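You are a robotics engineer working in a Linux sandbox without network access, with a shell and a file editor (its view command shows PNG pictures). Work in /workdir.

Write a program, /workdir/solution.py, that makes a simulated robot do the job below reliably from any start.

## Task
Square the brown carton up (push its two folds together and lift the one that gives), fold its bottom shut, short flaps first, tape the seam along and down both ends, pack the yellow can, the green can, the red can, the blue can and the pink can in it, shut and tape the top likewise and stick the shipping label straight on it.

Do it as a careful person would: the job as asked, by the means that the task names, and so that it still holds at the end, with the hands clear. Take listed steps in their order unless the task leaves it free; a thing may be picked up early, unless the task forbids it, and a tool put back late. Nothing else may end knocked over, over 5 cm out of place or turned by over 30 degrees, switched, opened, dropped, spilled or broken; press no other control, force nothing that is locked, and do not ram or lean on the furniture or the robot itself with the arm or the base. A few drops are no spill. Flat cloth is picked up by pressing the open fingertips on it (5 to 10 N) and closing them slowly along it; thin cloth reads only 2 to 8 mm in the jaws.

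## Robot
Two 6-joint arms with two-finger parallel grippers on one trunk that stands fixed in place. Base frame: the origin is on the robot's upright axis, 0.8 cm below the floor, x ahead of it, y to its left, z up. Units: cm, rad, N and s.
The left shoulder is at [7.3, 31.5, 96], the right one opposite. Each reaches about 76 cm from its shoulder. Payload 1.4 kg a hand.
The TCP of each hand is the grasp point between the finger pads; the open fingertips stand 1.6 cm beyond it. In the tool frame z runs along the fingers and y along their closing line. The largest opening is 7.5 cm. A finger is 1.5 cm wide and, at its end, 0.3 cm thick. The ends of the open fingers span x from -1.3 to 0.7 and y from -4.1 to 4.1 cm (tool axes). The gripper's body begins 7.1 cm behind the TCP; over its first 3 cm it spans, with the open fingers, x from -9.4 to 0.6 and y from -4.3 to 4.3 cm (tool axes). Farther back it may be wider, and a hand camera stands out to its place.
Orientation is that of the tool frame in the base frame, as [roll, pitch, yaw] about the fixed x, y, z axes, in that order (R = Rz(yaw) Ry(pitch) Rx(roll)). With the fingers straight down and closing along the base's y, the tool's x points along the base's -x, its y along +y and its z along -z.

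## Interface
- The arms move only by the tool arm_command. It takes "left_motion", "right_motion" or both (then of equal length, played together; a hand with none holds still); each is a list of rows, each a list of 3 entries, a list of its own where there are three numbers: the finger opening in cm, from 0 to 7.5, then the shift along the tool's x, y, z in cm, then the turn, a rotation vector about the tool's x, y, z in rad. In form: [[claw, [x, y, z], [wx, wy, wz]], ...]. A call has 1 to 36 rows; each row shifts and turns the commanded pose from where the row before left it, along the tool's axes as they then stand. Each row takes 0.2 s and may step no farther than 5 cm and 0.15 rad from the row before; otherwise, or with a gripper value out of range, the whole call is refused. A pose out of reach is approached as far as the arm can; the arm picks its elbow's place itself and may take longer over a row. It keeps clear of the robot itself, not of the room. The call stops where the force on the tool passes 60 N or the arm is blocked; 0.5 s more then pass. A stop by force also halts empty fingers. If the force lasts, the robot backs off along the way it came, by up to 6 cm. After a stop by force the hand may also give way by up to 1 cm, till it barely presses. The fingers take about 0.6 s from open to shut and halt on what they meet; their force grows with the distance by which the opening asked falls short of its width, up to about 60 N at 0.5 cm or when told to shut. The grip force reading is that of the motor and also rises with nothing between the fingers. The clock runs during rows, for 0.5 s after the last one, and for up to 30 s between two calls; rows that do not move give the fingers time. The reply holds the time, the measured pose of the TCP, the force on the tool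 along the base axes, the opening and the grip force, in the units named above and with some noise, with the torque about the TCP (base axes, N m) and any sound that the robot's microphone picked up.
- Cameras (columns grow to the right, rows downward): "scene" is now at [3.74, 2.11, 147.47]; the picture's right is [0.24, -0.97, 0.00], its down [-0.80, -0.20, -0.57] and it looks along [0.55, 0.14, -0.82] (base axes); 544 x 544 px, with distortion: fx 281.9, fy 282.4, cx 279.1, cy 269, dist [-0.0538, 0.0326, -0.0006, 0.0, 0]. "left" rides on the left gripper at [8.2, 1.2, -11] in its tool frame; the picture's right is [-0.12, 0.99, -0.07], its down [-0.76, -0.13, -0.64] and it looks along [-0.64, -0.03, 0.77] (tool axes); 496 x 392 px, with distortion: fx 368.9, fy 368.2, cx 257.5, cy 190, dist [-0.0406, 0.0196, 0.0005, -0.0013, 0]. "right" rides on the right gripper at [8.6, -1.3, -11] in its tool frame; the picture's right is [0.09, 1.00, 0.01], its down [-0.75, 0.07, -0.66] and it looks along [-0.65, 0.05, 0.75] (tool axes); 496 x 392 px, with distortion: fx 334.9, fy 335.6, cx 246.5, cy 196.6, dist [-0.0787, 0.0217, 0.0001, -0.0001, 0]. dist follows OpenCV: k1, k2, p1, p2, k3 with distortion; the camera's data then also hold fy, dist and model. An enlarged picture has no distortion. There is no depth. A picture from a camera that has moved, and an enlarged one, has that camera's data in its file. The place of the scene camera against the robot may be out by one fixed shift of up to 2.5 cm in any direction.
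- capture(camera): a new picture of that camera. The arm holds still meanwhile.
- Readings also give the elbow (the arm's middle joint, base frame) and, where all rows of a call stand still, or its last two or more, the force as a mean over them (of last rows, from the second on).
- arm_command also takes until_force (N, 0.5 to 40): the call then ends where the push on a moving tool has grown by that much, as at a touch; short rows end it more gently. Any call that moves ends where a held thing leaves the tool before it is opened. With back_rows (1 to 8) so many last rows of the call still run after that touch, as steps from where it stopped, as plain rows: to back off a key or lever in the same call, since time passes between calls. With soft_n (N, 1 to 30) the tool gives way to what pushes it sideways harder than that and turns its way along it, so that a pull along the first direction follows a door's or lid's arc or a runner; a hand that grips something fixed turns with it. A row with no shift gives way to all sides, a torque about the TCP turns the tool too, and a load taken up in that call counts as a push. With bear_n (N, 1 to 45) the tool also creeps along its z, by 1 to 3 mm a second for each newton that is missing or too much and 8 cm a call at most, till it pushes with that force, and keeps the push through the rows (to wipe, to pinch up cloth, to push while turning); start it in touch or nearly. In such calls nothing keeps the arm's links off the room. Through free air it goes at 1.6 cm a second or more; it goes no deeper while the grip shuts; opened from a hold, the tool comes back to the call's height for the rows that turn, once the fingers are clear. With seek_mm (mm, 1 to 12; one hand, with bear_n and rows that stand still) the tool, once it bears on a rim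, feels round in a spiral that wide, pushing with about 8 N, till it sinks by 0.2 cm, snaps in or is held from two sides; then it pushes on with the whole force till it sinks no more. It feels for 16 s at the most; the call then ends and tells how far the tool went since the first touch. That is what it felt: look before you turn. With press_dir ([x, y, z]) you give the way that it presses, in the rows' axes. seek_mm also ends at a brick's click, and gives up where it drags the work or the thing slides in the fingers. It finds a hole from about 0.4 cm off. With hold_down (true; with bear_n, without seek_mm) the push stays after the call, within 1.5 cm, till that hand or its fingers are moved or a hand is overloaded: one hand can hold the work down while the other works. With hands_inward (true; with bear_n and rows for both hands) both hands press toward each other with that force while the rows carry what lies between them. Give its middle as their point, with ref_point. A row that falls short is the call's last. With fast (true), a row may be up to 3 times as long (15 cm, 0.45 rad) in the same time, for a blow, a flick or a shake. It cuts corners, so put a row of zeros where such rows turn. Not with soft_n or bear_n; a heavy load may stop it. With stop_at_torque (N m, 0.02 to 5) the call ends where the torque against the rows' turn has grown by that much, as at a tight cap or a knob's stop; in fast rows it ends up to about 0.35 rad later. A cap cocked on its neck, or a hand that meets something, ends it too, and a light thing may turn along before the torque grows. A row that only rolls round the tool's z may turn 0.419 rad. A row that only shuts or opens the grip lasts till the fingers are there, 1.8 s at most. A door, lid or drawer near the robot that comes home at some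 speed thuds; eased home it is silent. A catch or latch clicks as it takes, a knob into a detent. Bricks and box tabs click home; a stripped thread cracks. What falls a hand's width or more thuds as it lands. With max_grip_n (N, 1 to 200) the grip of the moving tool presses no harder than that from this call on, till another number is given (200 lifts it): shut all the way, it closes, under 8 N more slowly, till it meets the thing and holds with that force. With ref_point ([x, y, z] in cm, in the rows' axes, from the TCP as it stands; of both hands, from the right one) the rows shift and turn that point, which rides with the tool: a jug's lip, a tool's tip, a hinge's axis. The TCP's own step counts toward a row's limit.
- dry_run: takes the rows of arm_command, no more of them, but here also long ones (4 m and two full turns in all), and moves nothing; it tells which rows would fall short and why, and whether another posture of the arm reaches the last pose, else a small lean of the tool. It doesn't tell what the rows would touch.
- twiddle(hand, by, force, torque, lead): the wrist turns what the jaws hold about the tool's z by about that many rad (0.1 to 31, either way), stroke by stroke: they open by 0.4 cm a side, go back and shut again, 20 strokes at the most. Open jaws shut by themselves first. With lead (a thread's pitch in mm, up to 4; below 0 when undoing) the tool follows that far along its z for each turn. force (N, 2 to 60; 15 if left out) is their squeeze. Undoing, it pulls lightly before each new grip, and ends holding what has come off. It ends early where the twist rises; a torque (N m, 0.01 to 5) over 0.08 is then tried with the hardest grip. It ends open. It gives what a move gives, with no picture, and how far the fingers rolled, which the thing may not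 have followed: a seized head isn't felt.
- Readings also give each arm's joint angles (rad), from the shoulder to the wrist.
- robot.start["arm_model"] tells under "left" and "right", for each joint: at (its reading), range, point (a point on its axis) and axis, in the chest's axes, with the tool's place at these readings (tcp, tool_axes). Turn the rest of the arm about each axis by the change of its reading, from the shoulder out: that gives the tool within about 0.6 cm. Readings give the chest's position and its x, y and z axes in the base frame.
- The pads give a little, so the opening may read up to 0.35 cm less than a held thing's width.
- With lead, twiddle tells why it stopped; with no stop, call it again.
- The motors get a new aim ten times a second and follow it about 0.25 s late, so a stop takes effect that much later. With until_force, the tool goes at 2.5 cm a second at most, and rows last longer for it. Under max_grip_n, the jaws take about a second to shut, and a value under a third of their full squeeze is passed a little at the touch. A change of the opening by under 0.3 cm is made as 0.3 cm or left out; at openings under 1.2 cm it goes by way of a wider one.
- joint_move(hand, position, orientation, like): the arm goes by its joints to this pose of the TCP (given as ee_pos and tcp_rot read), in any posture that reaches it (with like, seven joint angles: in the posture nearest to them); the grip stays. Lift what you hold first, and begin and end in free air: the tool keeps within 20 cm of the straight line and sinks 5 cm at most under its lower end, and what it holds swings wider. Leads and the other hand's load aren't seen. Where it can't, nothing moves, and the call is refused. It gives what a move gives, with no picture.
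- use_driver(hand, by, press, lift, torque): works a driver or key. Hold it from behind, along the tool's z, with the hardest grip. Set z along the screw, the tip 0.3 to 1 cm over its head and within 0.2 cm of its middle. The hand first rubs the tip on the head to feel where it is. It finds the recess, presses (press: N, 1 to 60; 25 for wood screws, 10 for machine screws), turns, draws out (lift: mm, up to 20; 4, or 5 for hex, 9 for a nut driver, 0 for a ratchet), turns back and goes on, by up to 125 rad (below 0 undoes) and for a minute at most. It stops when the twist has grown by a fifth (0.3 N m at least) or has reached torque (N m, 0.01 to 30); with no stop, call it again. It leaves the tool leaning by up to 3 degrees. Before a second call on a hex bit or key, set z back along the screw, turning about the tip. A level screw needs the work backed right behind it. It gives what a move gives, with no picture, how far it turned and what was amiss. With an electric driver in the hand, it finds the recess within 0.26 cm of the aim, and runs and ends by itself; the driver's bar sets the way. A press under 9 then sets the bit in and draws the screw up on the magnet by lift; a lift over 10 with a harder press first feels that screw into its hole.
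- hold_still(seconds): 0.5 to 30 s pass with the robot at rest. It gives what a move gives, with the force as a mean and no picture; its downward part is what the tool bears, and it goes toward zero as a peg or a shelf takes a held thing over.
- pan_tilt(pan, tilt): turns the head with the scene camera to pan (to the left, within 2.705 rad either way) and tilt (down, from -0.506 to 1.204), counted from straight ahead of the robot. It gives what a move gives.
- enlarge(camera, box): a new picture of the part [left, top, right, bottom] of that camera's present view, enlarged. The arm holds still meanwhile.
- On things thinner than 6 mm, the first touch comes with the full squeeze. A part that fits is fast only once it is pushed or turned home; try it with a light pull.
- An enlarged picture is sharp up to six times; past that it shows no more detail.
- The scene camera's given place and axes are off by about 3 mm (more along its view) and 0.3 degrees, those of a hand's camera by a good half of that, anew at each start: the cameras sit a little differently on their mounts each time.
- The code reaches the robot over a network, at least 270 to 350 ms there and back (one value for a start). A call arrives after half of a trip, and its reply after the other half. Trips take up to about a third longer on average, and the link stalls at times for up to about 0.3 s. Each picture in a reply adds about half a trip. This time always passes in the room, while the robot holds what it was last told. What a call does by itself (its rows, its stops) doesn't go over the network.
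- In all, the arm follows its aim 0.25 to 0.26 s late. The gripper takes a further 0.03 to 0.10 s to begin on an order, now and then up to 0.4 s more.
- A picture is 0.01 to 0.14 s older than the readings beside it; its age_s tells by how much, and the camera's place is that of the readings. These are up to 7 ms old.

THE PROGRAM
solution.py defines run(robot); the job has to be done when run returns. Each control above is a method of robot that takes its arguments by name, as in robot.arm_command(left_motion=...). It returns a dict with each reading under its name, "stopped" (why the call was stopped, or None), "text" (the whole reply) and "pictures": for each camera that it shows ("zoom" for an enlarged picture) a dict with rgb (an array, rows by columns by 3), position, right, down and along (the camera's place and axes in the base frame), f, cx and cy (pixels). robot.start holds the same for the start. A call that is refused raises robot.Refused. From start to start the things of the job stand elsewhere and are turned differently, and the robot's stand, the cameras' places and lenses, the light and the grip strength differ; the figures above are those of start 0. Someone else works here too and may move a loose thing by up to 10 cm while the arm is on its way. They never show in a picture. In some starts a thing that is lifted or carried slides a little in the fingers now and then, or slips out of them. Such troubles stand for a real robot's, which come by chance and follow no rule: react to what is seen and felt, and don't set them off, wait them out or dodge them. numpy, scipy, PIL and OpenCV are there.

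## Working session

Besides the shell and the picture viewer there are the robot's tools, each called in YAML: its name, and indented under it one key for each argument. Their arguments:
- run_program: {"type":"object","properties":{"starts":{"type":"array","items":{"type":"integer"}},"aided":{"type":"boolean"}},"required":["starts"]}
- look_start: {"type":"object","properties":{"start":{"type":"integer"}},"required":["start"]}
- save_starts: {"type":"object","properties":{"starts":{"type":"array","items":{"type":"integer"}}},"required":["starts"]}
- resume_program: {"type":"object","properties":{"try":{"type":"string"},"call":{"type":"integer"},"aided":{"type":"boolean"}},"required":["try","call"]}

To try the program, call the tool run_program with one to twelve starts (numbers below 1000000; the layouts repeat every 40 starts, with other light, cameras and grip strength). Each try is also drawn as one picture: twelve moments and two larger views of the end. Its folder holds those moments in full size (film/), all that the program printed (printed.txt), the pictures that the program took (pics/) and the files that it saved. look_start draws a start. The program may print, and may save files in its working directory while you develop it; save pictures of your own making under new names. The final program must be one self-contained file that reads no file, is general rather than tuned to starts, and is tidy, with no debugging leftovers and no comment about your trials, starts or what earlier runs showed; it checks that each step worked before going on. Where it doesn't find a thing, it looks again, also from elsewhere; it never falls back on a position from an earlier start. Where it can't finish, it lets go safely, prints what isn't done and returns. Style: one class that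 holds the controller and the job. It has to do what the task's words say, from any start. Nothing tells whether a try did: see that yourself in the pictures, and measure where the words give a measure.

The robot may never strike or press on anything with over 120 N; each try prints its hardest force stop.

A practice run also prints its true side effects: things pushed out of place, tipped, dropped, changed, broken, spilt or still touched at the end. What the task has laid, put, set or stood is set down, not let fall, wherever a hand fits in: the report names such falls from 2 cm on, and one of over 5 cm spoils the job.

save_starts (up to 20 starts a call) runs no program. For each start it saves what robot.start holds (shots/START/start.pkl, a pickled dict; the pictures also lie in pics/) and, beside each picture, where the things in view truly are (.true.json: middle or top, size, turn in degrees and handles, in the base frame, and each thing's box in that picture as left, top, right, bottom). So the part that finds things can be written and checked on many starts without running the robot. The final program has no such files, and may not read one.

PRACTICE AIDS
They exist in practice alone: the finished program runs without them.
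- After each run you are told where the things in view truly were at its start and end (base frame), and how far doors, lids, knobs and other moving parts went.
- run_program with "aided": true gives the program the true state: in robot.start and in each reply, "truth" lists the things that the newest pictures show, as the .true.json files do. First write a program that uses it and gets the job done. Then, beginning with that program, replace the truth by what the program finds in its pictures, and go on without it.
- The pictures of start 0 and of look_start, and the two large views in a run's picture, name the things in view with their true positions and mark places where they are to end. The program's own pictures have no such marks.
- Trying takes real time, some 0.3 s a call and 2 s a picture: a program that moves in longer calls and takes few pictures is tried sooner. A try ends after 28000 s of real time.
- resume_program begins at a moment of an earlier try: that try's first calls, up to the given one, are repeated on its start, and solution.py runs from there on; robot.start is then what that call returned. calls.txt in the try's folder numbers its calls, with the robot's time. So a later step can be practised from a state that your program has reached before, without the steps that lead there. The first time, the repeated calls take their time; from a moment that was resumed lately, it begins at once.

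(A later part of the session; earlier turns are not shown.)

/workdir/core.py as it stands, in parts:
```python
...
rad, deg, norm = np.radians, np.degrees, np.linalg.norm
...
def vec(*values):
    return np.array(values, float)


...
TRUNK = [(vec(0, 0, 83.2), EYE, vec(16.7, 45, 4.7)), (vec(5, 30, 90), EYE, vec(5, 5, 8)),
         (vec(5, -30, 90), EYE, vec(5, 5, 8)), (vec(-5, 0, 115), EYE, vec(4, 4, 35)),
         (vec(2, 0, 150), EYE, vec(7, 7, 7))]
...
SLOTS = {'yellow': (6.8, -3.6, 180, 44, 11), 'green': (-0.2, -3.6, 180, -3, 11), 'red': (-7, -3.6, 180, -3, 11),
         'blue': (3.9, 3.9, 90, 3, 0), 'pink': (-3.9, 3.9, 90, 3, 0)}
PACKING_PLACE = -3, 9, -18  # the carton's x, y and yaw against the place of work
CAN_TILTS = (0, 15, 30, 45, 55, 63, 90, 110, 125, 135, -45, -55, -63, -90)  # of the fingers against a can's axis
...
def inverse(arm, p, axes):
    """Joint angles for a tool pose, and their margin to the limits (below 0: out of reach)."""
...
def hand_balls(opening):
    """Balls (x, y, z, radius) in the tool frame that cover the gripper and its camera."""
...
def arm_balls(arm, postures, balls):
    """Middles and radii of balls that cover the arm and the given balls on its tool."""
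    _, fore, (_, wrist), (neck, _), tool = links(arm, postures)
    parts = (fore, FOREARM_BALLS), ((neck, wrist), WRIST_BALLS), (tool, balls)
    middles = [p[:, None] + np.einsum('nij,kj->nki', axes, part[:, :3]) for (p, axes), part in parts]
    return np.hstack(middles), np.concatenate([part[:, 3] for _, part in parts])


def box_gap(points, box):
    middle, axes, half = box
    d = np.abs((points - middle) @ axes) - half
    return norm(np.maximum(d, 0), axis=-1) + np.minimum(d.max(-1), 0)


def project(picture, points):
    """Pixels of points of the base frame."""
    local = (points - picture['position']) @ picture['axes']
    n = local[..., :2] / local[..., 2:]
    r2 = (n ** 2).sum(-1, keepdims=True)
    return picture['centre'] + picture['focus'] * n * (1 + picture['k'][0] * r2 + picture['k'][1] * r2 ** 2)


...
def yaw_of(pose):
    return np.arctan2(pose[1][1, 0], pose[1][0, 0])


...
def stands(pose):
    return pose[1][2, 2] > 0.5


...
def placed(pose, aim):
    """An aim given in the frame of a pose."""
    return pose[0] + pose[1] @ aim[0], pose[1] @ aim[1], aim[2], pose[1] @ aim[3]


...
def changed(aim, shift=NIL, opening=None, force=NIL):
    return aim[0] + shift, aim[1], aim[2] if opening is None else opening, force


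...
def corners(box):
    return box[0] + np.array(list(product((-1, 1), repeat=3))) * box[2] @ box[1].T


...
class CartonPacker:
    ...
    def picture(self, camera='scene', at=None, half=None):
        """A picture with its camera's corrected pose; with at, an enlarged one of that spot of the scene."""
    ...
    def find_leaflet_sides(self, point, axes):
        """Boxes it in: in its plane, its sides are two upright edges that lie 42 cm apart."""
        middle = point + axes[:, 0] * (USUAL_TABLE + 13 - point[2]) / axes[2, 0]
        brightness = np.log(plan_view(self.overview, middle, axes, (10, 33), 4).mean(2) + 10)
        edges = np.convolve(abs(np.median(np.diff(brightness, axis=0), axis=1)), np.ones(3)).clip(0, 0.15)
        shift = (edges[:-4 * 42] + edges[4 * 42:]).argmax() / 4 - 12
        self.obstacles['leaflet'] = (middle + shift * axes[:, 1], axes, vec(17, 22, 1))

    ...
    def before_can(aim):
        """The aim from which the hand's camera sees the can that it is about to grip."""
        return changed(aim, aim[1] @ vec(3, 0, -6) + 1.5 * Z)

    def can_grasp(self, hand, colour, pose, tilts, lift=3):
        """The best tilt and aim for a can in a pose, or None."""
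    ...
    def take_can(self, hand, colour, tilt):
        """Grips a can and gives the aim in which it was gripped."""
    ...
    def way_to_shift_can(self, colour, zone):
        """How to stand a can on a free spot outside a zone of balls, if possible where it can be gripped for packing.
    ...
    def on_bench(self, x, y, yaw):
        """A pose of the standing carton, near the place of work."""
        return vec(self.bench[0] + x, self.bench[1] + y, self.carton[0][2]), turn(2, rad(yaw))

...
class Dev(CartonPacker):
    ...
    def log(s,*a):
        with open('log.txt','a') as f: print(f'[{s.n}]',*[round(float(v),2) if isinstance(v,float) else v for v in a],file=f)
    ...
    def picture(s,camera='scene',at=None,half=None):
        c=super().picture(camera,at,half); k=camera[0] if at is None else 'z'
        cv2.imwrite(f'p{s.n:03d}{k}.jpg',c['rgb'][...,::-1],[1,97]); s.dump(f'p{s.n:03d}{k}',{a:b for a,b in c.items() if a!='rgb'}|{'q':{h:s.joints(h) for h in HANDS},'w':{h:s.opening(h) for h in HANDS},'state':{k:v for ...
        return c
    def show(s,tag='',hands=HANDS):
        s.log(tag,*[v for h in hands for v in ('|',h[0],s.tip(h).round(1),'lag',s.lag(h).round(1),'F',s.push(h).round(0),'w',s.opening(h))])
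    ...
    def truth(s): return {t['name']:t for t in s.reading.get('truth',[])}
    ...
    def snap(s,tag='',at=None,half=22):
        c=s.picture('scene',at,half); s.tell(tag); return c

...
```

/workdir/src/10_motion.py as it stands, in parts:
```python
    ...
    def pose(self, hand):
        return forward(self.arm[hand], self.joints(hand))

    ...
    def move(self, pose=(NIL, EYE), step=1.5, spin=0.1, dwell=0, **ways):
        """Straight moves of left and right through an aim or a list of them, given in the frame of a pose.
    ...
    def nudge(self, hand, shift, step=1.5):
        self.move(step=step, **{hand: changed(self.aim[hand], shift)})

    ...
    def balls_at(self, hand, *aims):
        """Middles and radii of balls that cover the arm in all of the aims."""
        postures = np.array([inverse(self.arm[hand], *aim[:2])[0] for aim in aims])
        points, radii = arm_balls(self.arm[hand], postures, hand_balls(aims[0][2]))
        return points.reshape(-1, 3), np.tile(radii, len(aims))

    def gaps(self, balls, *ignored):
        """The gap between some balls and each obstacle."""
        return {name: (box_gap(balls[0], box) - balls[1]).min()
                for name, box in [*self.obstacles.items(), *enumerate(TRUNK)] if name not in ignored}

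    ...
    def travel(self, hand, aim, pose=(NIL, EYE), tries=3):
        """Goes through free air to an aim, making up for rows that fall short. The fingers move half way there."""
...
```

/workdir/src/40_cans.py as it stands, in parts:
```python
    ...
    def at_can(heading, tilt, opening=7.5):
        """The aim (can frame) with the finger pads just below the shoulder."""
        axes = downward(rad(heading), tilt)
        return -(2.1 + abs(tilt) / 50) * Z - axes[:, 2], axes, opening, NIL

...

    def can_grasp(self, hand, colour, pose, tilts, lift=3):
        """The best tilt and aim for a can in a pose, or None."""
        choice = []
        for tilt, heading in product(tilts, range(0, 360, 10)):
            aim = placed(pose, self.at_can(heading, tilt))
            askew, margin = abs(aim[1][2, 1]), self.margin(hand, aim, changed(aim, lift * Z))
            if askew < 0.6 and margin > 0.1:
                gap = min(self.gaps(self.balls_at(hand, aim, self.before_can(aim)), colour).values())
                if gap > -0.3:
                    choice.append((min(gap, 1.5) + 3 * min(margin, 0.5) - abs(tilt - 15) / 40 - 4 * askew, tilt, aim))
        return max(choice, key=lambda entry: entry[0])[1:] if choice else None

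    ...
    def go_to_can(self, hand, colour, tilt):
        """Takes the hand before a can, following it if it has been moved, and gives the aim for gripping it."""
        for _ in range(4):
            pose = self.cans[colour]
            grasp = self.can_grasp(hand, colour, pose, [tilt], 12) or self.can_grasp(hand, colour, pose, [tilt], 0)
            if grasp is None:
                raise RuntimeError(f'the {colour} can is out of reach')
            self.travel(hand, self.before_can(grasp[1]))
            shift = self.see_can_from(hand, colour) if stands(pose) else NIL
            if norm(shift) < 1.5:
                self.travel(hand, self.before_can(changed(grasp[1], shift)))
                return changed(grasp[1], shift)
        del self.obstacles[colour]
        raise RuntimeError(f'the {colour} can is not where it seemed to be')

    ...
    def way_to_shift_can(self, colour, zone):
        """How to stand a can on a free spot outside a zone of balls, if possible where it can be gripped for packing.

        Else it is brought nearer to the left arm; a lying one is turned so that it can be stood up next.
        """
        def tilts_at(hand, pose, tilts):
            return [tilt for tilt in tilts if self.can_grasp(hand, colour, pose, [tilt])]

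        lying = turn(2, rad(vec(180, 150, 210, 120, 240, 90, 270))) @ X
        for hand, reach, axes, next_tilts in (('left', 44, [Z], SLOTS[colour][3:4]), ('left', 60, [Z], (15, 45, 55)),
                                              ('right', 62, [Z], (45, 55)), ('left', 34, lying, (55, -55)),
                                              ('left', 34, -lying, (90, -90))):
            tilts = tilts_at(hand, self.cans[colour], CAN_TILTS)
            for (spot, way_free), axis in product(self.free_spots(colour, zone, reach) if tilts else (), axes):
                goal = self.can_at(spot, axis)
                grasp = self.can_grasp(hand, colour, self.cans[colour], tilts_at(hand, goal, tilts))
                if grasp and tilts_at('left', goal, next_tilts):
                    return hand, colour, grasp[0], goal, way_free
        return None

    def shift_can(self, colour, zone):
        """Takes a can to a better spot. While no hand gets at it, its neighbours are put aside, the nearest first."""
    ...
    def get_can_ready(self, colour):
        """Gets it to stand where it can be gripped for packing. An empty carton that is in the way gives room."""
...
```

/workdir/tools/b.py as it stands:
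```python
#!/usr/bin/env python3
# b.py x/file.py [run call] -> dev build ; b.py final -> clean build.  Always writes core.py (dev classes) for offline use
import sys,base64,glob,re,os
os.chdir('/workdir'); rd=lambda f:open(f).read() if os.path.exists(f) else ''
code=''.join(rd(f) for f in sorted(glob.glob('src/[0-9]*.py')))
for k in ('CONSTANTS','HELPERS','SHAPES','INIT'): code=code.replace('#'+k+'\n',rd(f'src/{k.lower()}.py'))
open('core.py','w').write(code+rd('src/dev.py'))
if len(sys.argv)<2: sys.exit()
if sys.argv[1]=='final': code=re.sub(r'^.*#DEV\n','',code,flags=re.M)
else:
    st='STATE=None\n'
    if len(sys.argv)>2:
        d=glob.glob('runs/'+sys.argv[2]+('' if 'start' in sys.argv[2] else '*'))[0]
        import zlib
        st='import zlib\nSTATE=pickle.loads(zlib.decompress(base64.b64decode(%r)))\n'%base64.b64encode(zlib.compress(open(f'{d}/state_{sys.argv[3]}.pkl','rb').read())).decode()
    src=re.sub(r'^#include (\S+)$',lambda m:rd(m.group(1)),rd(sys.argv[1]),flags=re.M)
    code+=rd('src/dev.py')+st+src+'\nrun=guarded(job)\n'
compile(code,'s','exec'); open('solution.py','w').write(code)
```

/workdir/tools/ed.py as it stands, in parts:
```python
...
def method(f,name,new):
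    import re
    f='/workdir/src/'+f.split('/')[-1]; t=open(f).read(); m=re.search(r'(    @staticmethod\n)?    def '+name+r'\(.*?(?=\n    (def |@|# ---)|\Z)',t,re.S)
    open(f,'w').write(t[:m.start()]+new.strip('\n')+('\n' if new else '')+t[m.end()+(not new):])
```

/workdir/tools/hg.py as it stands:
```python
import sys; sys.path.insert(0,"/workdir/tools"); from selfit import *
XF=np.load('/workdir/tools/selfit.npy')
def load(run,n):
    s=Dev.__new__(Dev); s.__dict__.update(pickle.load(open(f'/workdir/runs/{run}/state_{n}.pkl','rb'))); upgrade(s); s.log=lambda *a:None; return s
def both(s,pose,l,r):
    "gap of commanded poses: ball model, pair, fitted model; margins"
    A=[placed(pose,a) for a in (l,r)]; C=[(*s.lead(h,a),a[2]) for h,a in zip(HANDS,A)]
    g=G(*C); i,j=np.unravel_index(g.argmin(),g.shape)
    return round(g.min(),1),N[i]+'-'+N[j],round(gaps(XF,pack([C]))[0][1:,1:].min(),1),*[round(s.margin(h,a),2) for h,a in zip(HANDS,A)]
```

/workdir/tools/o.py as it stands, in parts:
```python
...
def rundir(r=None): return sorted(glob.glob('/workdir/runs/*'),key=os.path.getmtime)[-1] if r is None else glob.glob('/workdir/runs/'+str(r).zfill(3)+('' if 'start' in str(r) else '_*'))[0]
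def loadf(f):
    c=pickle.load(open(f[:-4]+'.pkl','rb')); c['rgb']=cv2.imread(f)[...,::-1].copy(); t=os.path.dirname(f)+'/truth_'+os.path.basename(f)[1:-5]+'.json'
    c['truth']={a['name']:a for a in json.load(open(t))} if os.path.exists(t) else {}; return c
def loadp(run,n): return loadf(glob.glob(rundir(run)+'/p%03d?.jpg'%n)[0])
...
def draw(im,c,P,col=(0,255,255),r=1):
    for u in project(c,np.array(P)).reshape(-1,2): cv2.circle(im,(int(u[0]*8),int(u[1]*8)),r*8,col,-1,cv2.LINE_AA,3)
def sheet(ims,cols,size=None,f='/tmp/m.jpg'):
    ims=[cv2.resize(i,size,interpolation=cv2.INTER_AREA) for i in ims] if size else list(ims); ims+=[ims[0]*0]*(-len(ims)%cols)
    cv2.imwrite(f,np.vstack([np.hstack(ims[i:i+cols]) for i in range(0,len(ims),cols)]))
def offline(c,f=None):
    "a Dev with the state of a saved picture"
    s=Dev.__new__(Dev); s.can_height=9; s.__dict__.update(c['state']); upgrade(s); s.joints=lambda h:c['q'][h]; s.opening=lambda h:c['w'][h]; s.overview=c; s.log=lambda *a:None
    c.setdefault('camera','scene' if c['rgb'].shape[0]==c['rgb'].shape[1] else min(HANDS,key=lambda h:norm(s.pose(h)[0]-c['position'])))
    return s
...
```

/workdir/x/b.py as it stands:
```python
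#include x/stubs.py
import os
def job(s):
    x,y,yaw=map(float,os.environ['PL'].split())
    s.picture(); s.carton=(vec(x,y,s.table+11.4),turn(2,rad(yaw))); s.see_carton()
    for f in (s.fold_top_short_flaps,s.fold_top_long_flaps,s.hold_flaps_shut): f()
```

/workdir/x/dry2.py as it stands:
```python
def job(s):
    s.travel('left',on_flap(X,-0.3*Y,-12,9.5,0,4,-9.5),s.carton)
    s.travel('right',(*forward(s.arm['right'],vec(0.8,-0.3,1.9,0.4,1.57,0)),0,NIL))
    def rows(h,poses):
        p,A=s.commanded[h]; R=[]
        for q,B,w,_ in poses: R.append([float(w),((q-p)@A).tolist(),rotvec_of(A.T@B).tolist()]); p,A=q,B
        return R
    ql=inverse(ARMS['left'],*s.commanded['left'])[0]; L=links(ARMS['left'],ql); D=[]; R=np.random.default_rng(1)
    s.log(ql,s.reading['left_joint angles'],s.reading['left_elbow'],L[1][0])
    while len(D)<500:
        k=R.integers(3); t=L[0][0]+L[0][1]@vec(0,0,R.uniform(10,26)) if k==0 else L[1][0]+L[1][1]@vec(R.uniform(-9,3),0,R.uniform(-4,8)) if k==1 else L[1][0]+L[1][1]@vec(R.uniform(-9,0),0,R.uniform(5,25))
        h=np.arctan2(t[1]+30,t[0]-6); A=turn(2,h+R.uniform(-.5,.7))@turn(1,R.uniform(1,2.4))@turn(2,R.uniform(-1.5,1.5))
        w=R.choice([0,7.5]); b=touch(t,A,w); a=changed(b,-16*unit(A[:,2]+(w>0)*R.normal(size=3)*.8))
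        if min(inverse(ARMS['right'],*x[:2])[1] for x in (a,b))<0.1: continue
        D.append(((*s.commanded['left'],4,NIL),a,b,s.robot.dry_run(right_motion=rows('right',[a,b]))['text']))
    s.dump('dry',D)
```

```bash
cd /workdir; grep -v "spill\|see carton\|SEARCH" runs/128_start368/log.txt | cut -c1-150 | head -24; cat > x/t.py <<'E'
def job(s):
    place = s.on_bench(*PACKING_PLACE); zone = vec(place[0] - 6 * Z), vec(11)
    hand,colour,tilt,goal,free=s.way_to_shift_can('red',zone)
    start,end=s.take_can(hand,colour,tilt),s.can_grasp(hand,colour,goal,[tilt])[1]
    s.snap('a',start[0],18)
    s.nudge(hand,11*Z); s.travel(hand,changed(end,11*Z,0))
    try:
        for h in (4,2,1,0.5,0):
            s.move(step=0.5,left=changed(end,h*Z,0)); s.show(h,['left']); s.log(s.reading['left_ft_force'],s.reading['left_wrist_torque'],s.reading['left_joint angles']); 
            if h in (4,0.5): s.snap('b',end[0],18); s.log(s.truth().get('red can'))
    finally:
        s.snap('c',end[0],18); s.picture('left'); s.log(s.reading['left_ft_force'])
E
python3 tools/b.py x/t.py 127_start368 338
```

```text
[338] CHECKPOINT pack_can red t 697.1
[343] gripped | l [25.3 24.8 76.9] lag [-0.2 -0.1 -0.1] F [0. 0. 1.] w 5.46
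[346] STOP stopped in row 15 (left hand): the force on the tool passed its limit at 60 N (the readings are from after the stop); the commanded pose is
[347] TROUBLE a move failed: stopped in row 15 (left hand): the force on the tool passed its limit at 60 N (the readings are from after the stop); the
[363] CHECKPOINT pack_can red t 751.5
[367] gripped | l [25.3 24.9 76.9] lag [-0.2 -0.  -0.1] F [0. 0. 3.] w 5.46
[368] STOP stopped in row 5 (left hand): the held thing left the tool; the commanded pose is now the measured one
[368] TROUBLE the red can slipped out of the hand
[382] see red can [  26.8    24.1    79.7  -143.      1.      2.75    8.87] 0.71 off [-0.3  0.1  0.1 90. ]
[382] CHECKPOINT pack_can red t 780.9
[386] gripped | l [26.4 23.7 77.1] lag [-0.  -0.1  0.1] F [ 0. -0. -2.] w 5.46
[394] TEXT left hand out of reach, approached as far as the arm can: row 1 (row 1: the arm would meet the robot's body; short by 1.0 cm and 0.017 rad)
[395] TROUBLE a move failed: out of reach
[409] see red can [ 27.1   27.5   79.7  121.     1.     2.75   8.87] 0.72 off [-0.1  0.2  0.1 90. ]
[409] CHECKPOINT pack_can red t 835.1
[412] TEXT left hand out of reach, approached as far as the arm can: row 2 (row 2: the arm would meet the robot's body; short by 0.9 cm and 0.0 rad)
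[413] TROUBLE a move failed: out of reach
[413] FAILED if colour not in s.packed: s.attempt(s.pack_can, colour, tries=4); break | return step(*arguments) | self.get_can_ready(colour) | self.sh
[413] CHECKPOINT end t 847.5
```

resume_program:
  try: "127_start368"
  call: 338
  aided: true

```text
start 368: the program ran to its end; ended at 732 s after 16 calls; force stops 1, the hardest at 60 N; side effects: order amber is still touched; order box right top is still touched; order amber was dropped, not set down; red can was let fall 5 cm into its place; picture: runs/129_start368/film.png
truly, at the start (base frame, cm): brown carton middle [39.5, 9.0, 75.0], turned -89.0 degrees; yellow can middle [56.9, 37.2, 79.2], turned 178.0 degrees; brown carton inside top [34.6, 9.0, 82.6], turned -89.0 degrees; green can middle [24.0, 31.6, 79.2], turned 72.0 degrees; red can middle [33.2, 29.1, 79.2], turned 147.0 degrees; blue can middle [55.2, 23.3, 79.2], turned 28.0 degrees; pink can middle [34.8, 39.0, 79.2], turned 38.0 degrees; shipping label middle [52.3, -36.3, 82.3], turned -89.0 degrees; red tape gun middle [34.5, -33.8, 77.7], turned -88.0 degrees; brown carton left bottom flap middle [30.5, 11.9, 75.6], turned to 0.0 degrees (shut 90.0, open 0.0); label feeder middle [54.9, -36.2, 78.5], turned -89.0 degrees; brown carton front bottom flap middle [30.1, 8.9, 75.0], turned to 0.0 degrees (shut 90.0, open 0.0); brown carton left wall middle [39.5, 12.0, 75.6], turned to 2.0 degrees (shut 90.0, open 0.0); brown carton right bottom flap middle [30.8, -9.1, 75.2], turned to -0.0 degrees (shut 90.0, open 0.0); brown carton left top flap middle [48.5, 12.2, 75.6], turned to 0.0 degrees (shut 90.0, open 0.0); brown carton right wall middle [39.8, -9.0, 75.2],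 turned to 2.0 degrees (shut 90.0, open 0.0)
truly, at the end (base frame, cm): brown carton middle [35.8, 1.0, 80.5], turned 164.0 degrees; yellow can middle [42.5, 3.8, 79.9], turned 67.0 degrees; green can middle [36.2, 5.3, 79.6], turned 100.0 degrees; red can middle [26.8, 23.5, 85.0], turned 13.0 degrees; blue can middle [37.5, 49.6, 79.2], turned -9.0 degrees; pink can middle [34.8, 39.0, 79.2], turned 38.0 degrees; shipping label middle [52.3, -36.3, 82.3], turned -89.0 degrees; brown carton right top flap middle [27.6, 11.4, 89.5], turned to 3.1 degrees (shut 90.0, open 0.0); brown carton right wall middle [27.4, 11.5, 80.5], turned to 87.4 degrees (shut 90.0, open 0.0); brown carton back top flap middle [39.5, 15.9, 89.9], turned to -0.3 degrees (shut 90.0, open 0.0); brown carton back wall middle [39.5, 15.9, 80.5], turned to 92.6 degrees (shut 90.0, open 0.0); brown carton right bottom flap middle [31.1, 10.5, 75.4], turned to 90.4 degrees (shut 90.0, open 0.0); brown carton back bottom flap middle [38.4, 12.3, 75.0], turned to 90.3 degrees (shut 90.0, open 0.0); brown carton front top flap middle [35.8, 1.1, 89.9], turned to 1.3 degrees (shut 90.0, open 0.0); brown carton left bottom flap middle [44.2, 6.4, 75.4], turned to 90.0 degrees (shut 90.0, open 0.0); brown carton left top flap middle [48.0, 5.5, 89.5], turned to -0.9 degrees (shut 90.0, open 0.0)
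truly, parts that move: brown carton left bottom flap turns from 90 (shut) to 0 (open) degrees: 0 at the start, 0 to 90 on the way, 90 at the end; brown carton front bottom flap turns from 90 (shut) to 0 (open) degrees: 0 at the start, 0 to 90.3 on the way, 90.3 at the end; brown carton left wall turns from 90 (shut) to 0 (open) degrees: 2 at the start, 2 to 87.4 on the way, 87.4 at the end; brown carton right bottom flap turns from 90 (shut) to 0 (open) degrees: -0 at the start, -0 to 92.9 on the way, 90.4 at the end; brown carton left top flap turns from 90 (shut) to 0 (open) degrees: 0 at the start, -0.9 to 0 on the way, -0.9 at the end; brown carton right wall turns from 90 (shut) to 0 (open) degrees: 2 at the start, 2 to 87.4 on the way, 87.4 at the end; brown carton front top flap turns from 90 (shut) to 0 (open) degrees: 1.4 at the start, 1.3 to 1.4 on the way, 1.3 at the end; brown carton back top flap turns from 90 (shut) to 0 (open) degrees: -0.2 at the start, -0.3 to 12.9 on the way, -0.3 at the end
```

```bash
cd /workdir; cut -c1-200 runs/129_start368/log.txt; rm -f /tmp/m.jpg; python3 - <<'E'
import sys; sys.path.insert(0,"/workdir/tools")
from o import *
sheet([cv2.imread(f) for f in sorted(glob.glob(rundir(129)+'/p*.jpg'))],3,(400,400))
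E
```

```text
[343] gripped | l [25.3 24.8 77. ] lag [-0.2 -0.1 -0.1] F [0. 0. 1.] w 5.46
[344] a TRUE babo=90 frbo=90 lebo=90 ribo=93 rito=1 ([35.7, 1.5, 80.5], 162.0, 90) [38.1, 8.8, 75.6]
[347] 4 | l [29.4 21.5 85.9] lag [-0.8 -2.7  4. ] F [  2.   0. -31.] w 5.46
[347] [-2.8, 5.5, 32.0] [-2.59, -0.81, -0.04] [0.136, 0.108, 0.0, 2.225, 0.92, 1.269, -0.918]
[348] b TRUE babo=90 bato=13 frbo=90 frto=1 ribo=91 rito=2 ([35.7, 1.5, 80.5], 162.0, 90) [38.1, 8.8, 75.6]
[348] {'name': 'red can', 'centre': [27.7, 24.4, 85.7], 'size': [5.5, 5.5, 8.8], 'yaw': 19.0, 'tilt': 100, 'foot_top_z': [81.1, 90.3]}
[349] 2 | l [29.4 21.1 85.6] lag [-0.9 -3.1  5.7] F [  2.  -4. -47.] w 5.46
[349] [-5.4, 10.4, 44.8] [-3.55, -1.18, -0.1] [0.12, 0.126, 0.0, 2.234, 0.906, 1.223, -0.946]
[350] 1 | l [29.3 20.9 85.5] lag [-0.9 -3.3  6.6] F [  2.  -7. -54.] w 5.46
[350] [-5.4, 14.0, 51.4] [-4.23, -1.48, -0.07] [0.115, 0.136, 0.0, 2.234, 0.902, 1.203, -0.956]
[351] STOP stopped in row 1 (left hand): the force on the tool passed its limit at 60 N (the readings are from after the stop); the commanded pose is now the measured one
[353] c TRUE babo=90 frbo=90 frto=1 ribo=90 rito=3 ([35.8, 1.0, 80.5], 164.0, 90) [38.0, 8.4, 75.6]
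[354] [4.7, 1.4, -0.7]
[354] FAILED s.move(step=0.5,left=changed(end,h*Z,0)); s.show(h,['left']); s.log(s.reading['left_ft_force'],s.reading['left_wrist_torque'],s.reading['left_joint angles']); | self.play({hand: path + pa
[354] CHECKPOINT end t 731.0
```

View /tmp/m.jpg

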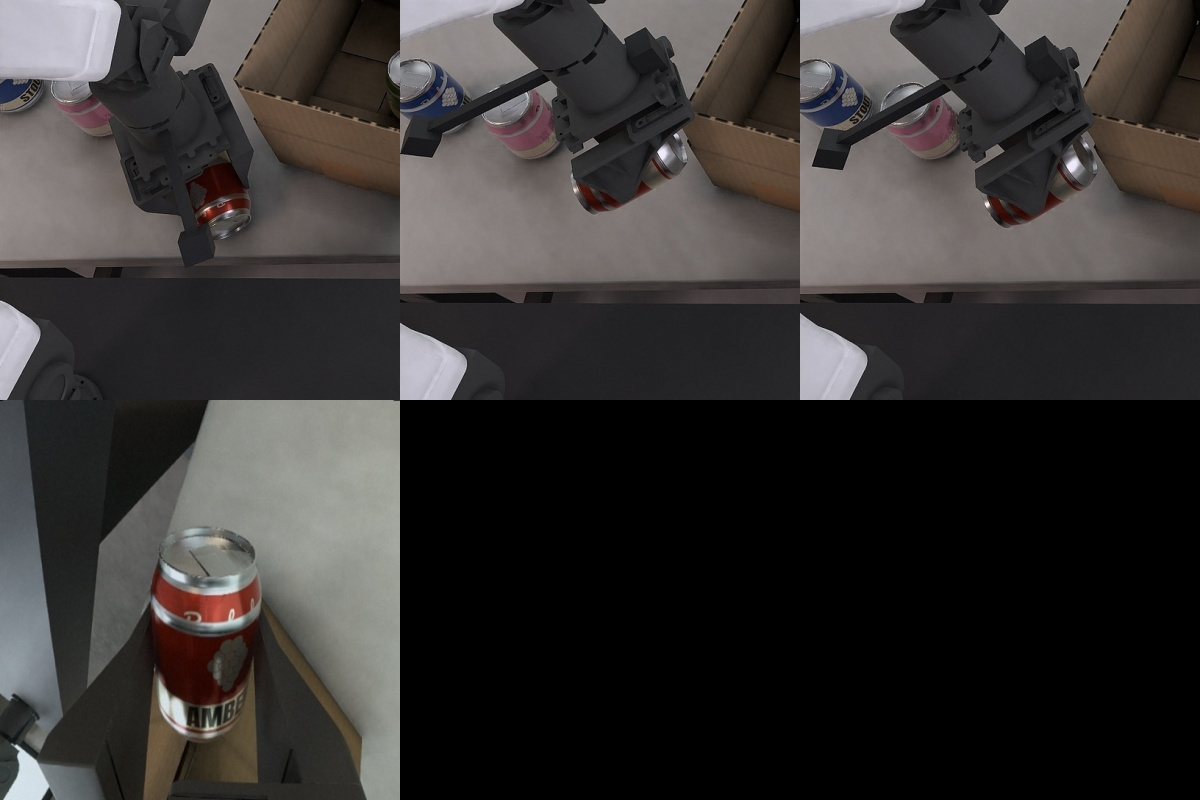

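```bash
cd /workdir; cat tools/mc.py; cat > /tmp/a.py <<'E'
import sys; sys.path.insert(0,"/workdir/tools")
from hg import *; from o import *
for n in (409,):
    s=load('128_start368',n)
    place = s.on_bench(*PACKING_PLACE); zone = vec(place[0] - 6 * Z), vec(11)
    hand,colour,tilt,goal,free=s.way_to_shift_can('red',zone)
    a=s.can_grasp(hand,colour,s.cans['red'],[tilt])[1]; e=s.can_grasp(hand,colour,goal,[tilt])[1]
    print(n,hand,tilt,s.cans['red'][0],s.cans['red'][1][:,2],'goal',goal[0],'table',s.table)
    for x in (s.before_can(a),changed(a,4.5*Z),a):
        P,r=s.balls_at(hand,x)
        print(x[0],x[1][:,2],inverse(s.arm[hand],*x[:2]),{k:round(float(v),1) for k,v in s.gaps((P,r),colour).items() if v<6},P[(box_gap(P,TRUNK[0])-r).argmin()])
E
python3 /tmp/a.py | cut -c1-230
```

```text
# Monte Carlo of dropped cans: mc.py seed n
import sys; sys.path.insert(0,"/workdir/tools"); from hg import *; from o import *
import time
R=np.random.default_rng(int(sys.argv[1]))
cps=[(d.split('/')[-1],int(l[1:l.index(']')]),l.split()[3]) for d in sorted(glob.glob('/workdir/runs/10[67]_*')) for l in open(d+'/log.txt') if 'CHECKPOINT pack_can' in l]
bad=0;tot=0
for it in range(int(sys.argv[2])):
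    run,n,colour=cps[R.integers(len(cps))]; u=R.random(6)
    s=load(run,n)
    if not stands(s.cans[colour]): continue
    p=s.obstacles[colour][0]*LEVEL
    if u[0]<.2: p=p+(s.carton[0]*LEVEL-p)*u[1]*.6
    axis=Z if u[2]<.35 else turn(2,u[3]*6.283)@X
    d=turn(2,u[4]*6.283)@X; L=np.interp(u[5],(0,.45,.85,1),(0,3,10,30))
    def room(q):
        top,ax=s.can_at(q,axis); pts=np.linspace(top-axis*2,top-axis*(s.can_height-2),5)
        return min(box_gap(pts,b).min()-(0.0 if k not in SLOTS else -0.4) for k,b in s.obstacles.items() if k not in(colour,'table'))-s.can_radius
    if room(p)<0: continue
    for _ in range(int(L*2)):
        if room(p+d/2)<0 or s.inside_table(p+d/2)<2: break
        p=p+d/2
    s.note_can(colour,s.can_at(p,axis)); seq=[]; t0=time.time(); tot+=1
    if len(sys.argv)>3 and it not in eval(sys.argv[3]): continue
    s.carry_can=lambda hand,c,tilt,goal,free:(s.note_can(c,goal),seq.append(('' if c==colour else c[0].upper())+hand[0].replace('l','')+str(tilt)+'LU'[int(goal[1][2,2]>.5)]))
    s.turn_carton=lambda goal:(seq.append('C'),s.obstacles.update(carton=(s.obstacles['carton'][0]+goal[0]-s.carton[0],goal[1],s.obstacles['carton'][2])),setattr(s,'carton',goal))
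    s.park=lambda *h:None
    cg=box_gap(s.obstacles[colour][0],s.obstacles['carton'])
    try:
        for _ in range(5):
            if not stands(s.cans[colour]) or not s.can_grasp('left',colour,s.cans[colour],SLOTS[colour][3:4],12): s.shift_can(colour)
            else: break
        else: raise RuntimeError
    except RuntimeError: seq.append('X'); bad+=1
    if 'X' in seq or len(seq)>3 or time.time()-t0>40: print(it,run,n,colour,p[:2].round(),'stands' if axis[2] else round(u[3]*360),'carton gap %.1f'%cg,','.join(seq),'%.0fs'%(time.time()-t0),flush=True)
print(bad,'of',tot)
409 left 63 [24.79 31.35 77.62] [-0.51  0.86  0.  ] goal [30.   26.   83.74] table 74.86733436661578
[27.43 29.6  86.59] [ 0.09 -0.47 -0.88] (array([-0.58, -0.01,  2.51,  0.86,  1.11,  1.53]), np.float64(0.5323153846568534)) {'pink': 3.2, 0: 2.6} [20.57 33.87 90.41]
[26.41 28.93 82.99] [ 0.09 -0.47 -0.88] (array([-0.58,  0.08,  2.62,  0.66,  1.11,  1.53]), np.float64(0.4370093473756933)) {'table': 5.7, 'pink': 1.8, 0: 0.6} [20.21 37.25 88.12]
[26.41 28.93 78.49] [ 0.09 -0.47 -0.88] (array([-0.58,  0.29,  2.66,  0.4 ,  1.11,  1.52]), np.float64(0.3892850422152945)) {'table': 1.2, 'pink': 1.6, 'blue': 5.3, 0: 0.6} [20.21 37.25 83.62]
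```

```bash
cd /workdir; grep -n "body" tools/fake.py | cut -c1-260; grep -n "gaps(\|TRUNK" src/*.py | grep -v "^src/dev" | cut -c1-190; sed -n '/^FOREARM_BALLS/,+3p' src/00_head.py; sed -n '/^def arm_balls/,+8p' src/00_head.py
```

```text
39:            for k,v,lim in (('lean',-round(D.leant),-24 if 'gun' in st.name else -9),('hands',out[:,0].min(),-0.6 if 'bottom_long' in st.name else 0),('body',out[:,1].min(),0.3),('mL',out[:,2].min(),0.015),('mR',out[:,3].min(),0.015),*[(n,min((box_gap(P,b)-
42:        elif out[:,:2].min()<0.7 or out[:,2:4].min()<0.06: print(s.n+1,[f'{f.name}:{f.lineno}' for f in traceback.extract_stack()][3:-3],'gap,body,margins',out[:,:4].min(0),'pair',out[out[:,0].argmin(),4:],'rows',out[:,:4].argmin(0),n)
src/00_head.py:43:TRUNK = [(vec(0, 0, 83.2), EYE, vec(16.7, 45, 4.7)), (vec(5, 30, 90), EYE, vec(5, 5, 8)),
src/10_motion.py:167:    def gaps(self, balls, *ignored):
src/10_motion.py:170:                for name, box in [*self.obstacles.items(), *enumerate(TRUNK)] if name not in ignored}
src/10_motion.py:185:        for box in TRUNK + list(self.obstacles.values()):
src/40_cans.py:31:                gap = min(self.gaps(self.balls_at(hand, aim, self.before_can(aim)), colour).values())
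src/40_cans.py:155:                and self.margin(hand, *way) > 0.05 and min(self.gaps(self.balls_at(hand, start, *way)).values()) > -0.3:
src/50_square.py:22:            gaps = self.gaps(self.squaring_zone(pose), 'table', 'carton')
src/50_square.py:35:            if min(self.gaps(self.squaring_zone(place))[part] for part in GUN_PARTS) < 0.3 and not self.gun_aside:
src/50_square.py:39:            self.log('place', place[0], deg(yaw_of(place)), {k: round(float(v), 1) for k, v in self.gaps(zone, 'table', 'carton').items() if v < 2})  #DEV
src/50_square.py:42:                if self.gaps(zone)[colour] < 1 or y < 20 and x < 60:
src/50_square.py:45:            room = min(self.gaps(self.squaring_zone(self.carton), 'table', 'carton').values())
src/55_fold.py:166:            return min(1, *[gap for balls in arms for gap in self.gaps(balls, 'carton').values()])
src/60_tape.py:15:        return min(3, *self.gaps(balls, 'table', *GUN_PARTS).values(), *[self.inside_table(p) - 2 for p in balls[0]])
src/60_tape.py:44:        return np.clip(2.3 - self.gaps(self.balls_at('right', changed(aim, opening=5.5)))[0], 0, 3.2)
src/70_label.py:21:            gap = min(*self.gaps((points, radii), 'feeder', 'carton').values(), (box_gap(points, carton) - radii).min())
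src/70_label.py:24:                gap = min(gap, *self.gaps(clasping, 'carton').values())
FOREARM_BALLS = vec((0, 0, 0, 5.5), (-3.5, -4, 3.5, 5), (-3.5, 4, 3.5, 5), (-6, 0, 9, 4), (-6, 0, 14, 3.5),
                    (-6, 0, 19, 3.5), (-6, 0, 24.5, 4.5))
WRIST_BALLS = vec((-6.7, 0, 0, 4.7))
TRUNK = [(vec(0, 0, 83.2), EYE, vec(16.7, 45, 4.7)), (vec(5, 30, 90), EYE, vec(5, 5, 8)),
def arm_balls(arm, postures, balls):
    """Middles and radii of balls that cover the arm and the given balls on its tool."""
    _, fore, (_, wrist), (neck, _), tool = links(arm, postures)
    parts = (fore, FOREARM_BALLS), ((neck, wrist), WRIST_BALLS), (tool, balls)
    middles = [p[:, None] + np.einsum('nij,kj->nki', axes, part[:, :3]) for (p, axes), part in parts]
    return np.hstack(middles), np.concatenate([part[:, 3] for _, part in parts])


def box_gap(points, box):
```

```bash
cd /workdir; rm -f /tmp/m.jpg; cat > /tmp/a.py <<'E'
import sys; sys.path.insert(0,"/workdir/tools")
from hg import *; from o import *
ims=[]
for n in (348,353):
    c=loadp(129,n); s=offline(c)
    P,r=arm_balls(s.arm['left'],c['q']['left'][None],hand_balls(c['w']['left'])); P=P[0]
    g=box_gap(P,s.obstacles['carton'])-r; print(n,g.min(),g.argmin(),P[g.argmin()],s.obstacles['carton'][0],s.obstacles['carton'][2],deg(yaw_of(s.carton)))
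    p,ax=s.pose('left'); K=corners(s.obstacles['carton']); k=K[norm(K-p-10*Z,axis=1).argmin()]; print('corner in tool',(k-p)@ax)
    im=np.clip(c['rgb'][...,::-1]*1.5,0,255).astype(np.uint8)
    for a,b in zip(P,r):
        d=(a-c['position'])@c['axes'][:,2]
        if a[2]<104: cv2.circle(im,np.int32(project(c,a)),int(c['focus'][0]*b/d),(0,255,0))
    draw(im,c,K,(0,0,255),3); ims.append(im)
sheet(ims,2)
E
python3 /tmp/a.py
```

```text
348 -0.14524178226802364 23 [30.53 21.25 95.99] [37.72  9.   84.35] [10.94  7.78  9.48] -17.58747038750581
corner in tool [-7.59 -2.83 -6.41]
353 0.02167522979254244 23 [30.27 21.35 96.18] [37.72  9.   84.35] [10.94  7.78  9.48] -17.58747038750581
corner in tool [-7.57 -2.31 -6.15]
```

View /tmp/m.jpg

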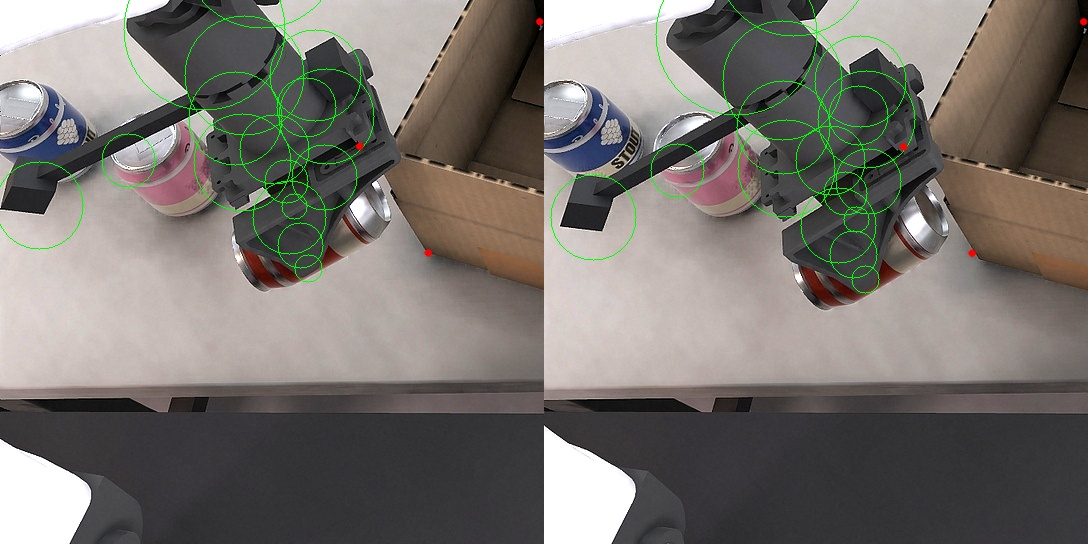

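```bash
cd /workdir; cat > /tmp/e.py <<'E'
import sys; sys.path.insert(0,'tools'); from ed import *
sub('src/40_cans.py',
"""                gap = min(self.gaps(self.balls_at(hand, aim, self.before_can(aim)), colour).values())
""",
"""                gap = self.room_at_can(hand, colour, aim, self.before_can(aim))
""",
"""and min(self.gaps(self.balls_at(hand, start, *way)).values()) > -0.3:""",
"""and self.room_at_can(hand, colour, start, *way) > -0.3:""",
"""    def can_grasp(self""",
'''    def room_at_can(self, hand, colour, *aims):
        """The room that the arm has to spare; the carton and the body get a wider berth."""
        gaps = self.gaps(self.balls_at(hand, *aims), colour)
        return min(*gaps.values(), gaps['carton'] - 1.5, gaps[0] - 2.2)

    def can_grasp(self''')
sub('tools/mc.py',
"""        for _ in range(5):
            if not stands(s.cans[colour]) or not s.can_grasp('left',colour,s.cans[colour],SLOTS[colour][3:4],12): s.shift_can(colour)
            else: break
        else: raise RuntimeError
""",
"""        s.get_can_ready(colour)
        if not stands(s.cans[colour]) or not s.can_grasp('left',colour,s.cans[colour],SLOTS[colour][3:4],0): raise RuntimeError
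""",
"    s=load(run,n)\n",
"    s=load(run,n); s.overview=loadf(sorted(glob.glob(rundir(run)+'/p*s.jpg'))[1]); s.find_leaflet_sides(*s.obstacles['leaflet'][:2])\n    if os.environ.get('LAX'): s.room_at_can=lambda h,c,*a:min(s.gaps(s.balls_at(h,*a),c).values())\n")
E
python3 /tmp/e.py; python3 tools/b.py; (LAX=1 timeout 560 python3 tools/mc.py 1 150 > /tmp/mc0.txt &  timeout 560 python3 tools/mc.py 1 150 > /tmp/mc1.txt; wait); grep "X\| of " /tmp/mc0.txt; echo; grep "X\| of " /tmp/mc1.txt
```

```text
13 107_start267 381 pink [52.  6.] stands carton gap 2.8 X 0s
43 107_start272 382 yellow [57. 48.] 222 carton gap 35.3 X 0s
47 106_start244 381 pink [62.  5.] 20 carton gap 13.2 X 2s
56 106_start244 381 pink [64. -0.] 158 carton gap 16.2 X 0s
134 107_start268 354 blue [67.  0.] 360 carton gap 17.8 X 0s
5 of 139

13 107_start267 381 pink [52.  6.] stands carton gap 2.8 X 0s
21 106_start248 317 green [23. 31.] 28 carton gap 13.5 R0U,P15U,X 1s
24 107_start258 299 yellow [64. 14.] 140 carton gap 13.7 P30U,X 1s
43 107_start272 382 yellow [57. 48.] 222 carton gap 35.3 X 0s
47 106_start244 381 pink [62.  5.] 20 carton gap 13.2 X 0s
56 106_start244 381 pink [64. -0.] 158 carton gap 16.2 X 0s
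65 107_start281 389 pink [21. 28.] 94 carton gap 12.2 X 0s
94 106_start252 350 pink [24. 32.] 212 carton gap 13.7 X 0s
119 107_start272 445 pink [21. 35.] 285 carton gap 17.9 X 0s
121 106_start248 317 green [22. 23.] stands carton gap 8.2 X 1s
134 107_start268 354 blue [67.  0.] 360 carton gap 17.8 X 0s
139 107_start268 354 blue [70. -4.] 187 carton gap 21.6 X 1s
12 of 139
```

```bash
cd /workdir; cat > /tmp/e.py <<'E'
import sys; sys.path.insert(0,'tools'); from ed import *
method('40_cans.py','room_at_can','''
    def room_at_can(self, hand, colour, *aims):
        """The gap between the arm and all else, and what is left of it with a wide berth round carton and body."""
        gaps = self.gaps(self.balls_at(hand, *aims), colour)
        return min(gaps.values()), min(*gaps.values(), gaps['carton'] - 1.5, gaps[0] - 2.2)
''')
method('40_cans.py','can_grasp','''
    def can_grasp(self, hand, colour, pose, tilts, lift=3, squeeze=0):
        """The best tilt and aim for a can in a pose, or None. The hand may squeeze into the berth by so much."""
        choice = []
        for tilt, heading in product(tilts, range(0, 360, 10)):
            aim = placed(pose, self.at_can(heading, tilt))
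            askew, margin = abs(aim[1][2, 1]), self.margin(hand, aim, changed(aim, lift * Z))
            if askew < 0.6 and margin > 0.1:
                gap, room = self.room_at_can(hand, colour, aim, self.before_can(aim))
                if min(gap, room + squeeze) > -0.3:
                    choice.append((min(room, 1.5) + 3 * min(margin, 0.5) - abs(tilt - 15) / 40 - 4 * askew, tilt, aim))
        return max(choice, key=lambda entry: entry[0])[1:] if choice else None
''')
sub('src/40_cans.py',
"""            grasp = self.can_grasp(hand, colour, pose, [tilt], 12) or self.can_grasp(hand, colour, pose, [tilt], 0)
""",
"""            grasps = (self.can_grasp(hand, colour, pose, [tilt], *ease) for ease in ((12, 0), (0, 0), (0, 1), (0, 3)))
            grasp = next(filter(None, grasps), None)
""",
"self.room_at_can(hand, colour, start, *way) > -0.3:","self.room_at_can(hand, colour, start, *way)[1] > -0.3:",
"""        def tilts_at(hand, pose, tilts):
            return [tilt for tilt in tilts if self.can_grasp(hand, colour, pose, [tilt])]
""",
"""        def tilts_at(hand, pose, tilts, squeeze=0):
            return [tilt for tilt in tilts if self.can_grasp(hand, colour, pose, [tilt], squeeze=squeeze)]
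""",
"""        for hand, reach, axes, next_tilts in (('left', 44, [Z], SLOTS[colour][3:4]), ('left', 60, [Z], (15, 45, 55)),
                                              ('right', 62, [Z], (45, 55)), ('left', 34, lying, (55, -55)),
                                              ('left', 34, -lying, (90, -90))):
            tilts = tilts_at(hand, self.cans[colour], CAN_TILTS)
""",
"""        plans = (('left', 44, [Z], SLOTS[colour][3:4]), ('left', 60, [Z], (15, 45, 55)), ('right', 62, [Z], (45, 55)),
                 ('left', 34, lying, (55, -55)), ('left', 34, -lying, (90, -90)))
        for squeeze, (hand, reach, axes, next_tilts) in product((0, 1, 3), plans):
            tilts = tilts_at(hand, self.cans[colour], CAN_TILTS, squeeze)
""",
"self.cans[colour], tilts_at(hand, goal, tilts))","self.cans[colour], tilts_at(hand, goal, tilts), squeeze=squeeze)")
sub('tools/mc.py',"    if os.environ.get('LAX'): s.room_at_can=lambda h,c,*a:min(s.gaps(s.balls_at(h,*a),c).values())\n","")
E
python3 /tmp/e.py; python3 tools/b.py; (timeout 560 python3 tools/mc.py 2 200 > /tmp/mc0.txt &  timeout 560 python3 tools/mc.py 1 200 > /tmp/mc1.txt; wait); cat /tmp/mc0.txt; echo; cat /tmp/mc1.txt
```

```text
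10 107_start268 354 blue [53.  0.] 223 carton gap 4.2 X 2s
17 107_start272 445 pink [35. 22.] 325 carton gap 3.6 X 1s
22 107_start267 381 pink [76. -2.] 295 carton gap 28.1 X 1s
81 107_start267 381 pink [ 77. -13.] stands carton gap 32.2 X 1s
92 107_start255 316 red [66. -4.] 308 carton gap 20.4 X 1s
136 107_start268 291 yellow [44. 23.] 69 carton gap 6.7 G15U,X 2s
145 106_start244 381 pink [57. -2.] 99 carton gap 10.1 X 15s
149 107_start253 355 blue [74. 67.] 71 carton gap 58.8 X 1s
190 106_start250 328 red [60. 12.] 12 carton gap 9.9 X 1s
193 106_start251 301 yellow [60.  8.] 205 carton gap 10.1 C,X 2s
10 of 182

13 107_start267 381 pink [52.  6.] stands carton gap 2.8 X 1s
43 107_start272 382 yellow [57. 48.] 222 carton gap 35.3 X 1s
47 106_start244 381 pink [62.  5.] 20 carton gap 13.2 X 3s
56 106_start244 381 pink [64. -0.] 158 carton gap 16.2 X 1s
134 107_start268 354 blue [67.  0.] 360 carton gap 17.8 X 1s
139 107_start268 354 blue [70. -4.] 187 carton gap 21.6 X 3s
158 106_start246 349 blue [65. 15.] 28 carton gap 15.7 X 1s
168 106_start244 381 pink [52.  8.] stands carton gap 2.9 X 1s
175 107_start267 381 pink [ 70. -12.] 54 carton gap 26.0 X 4s
190 106_start248 331 red [19. 35.] 195 carton gap 19.2 X 1s
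10 of 185
```

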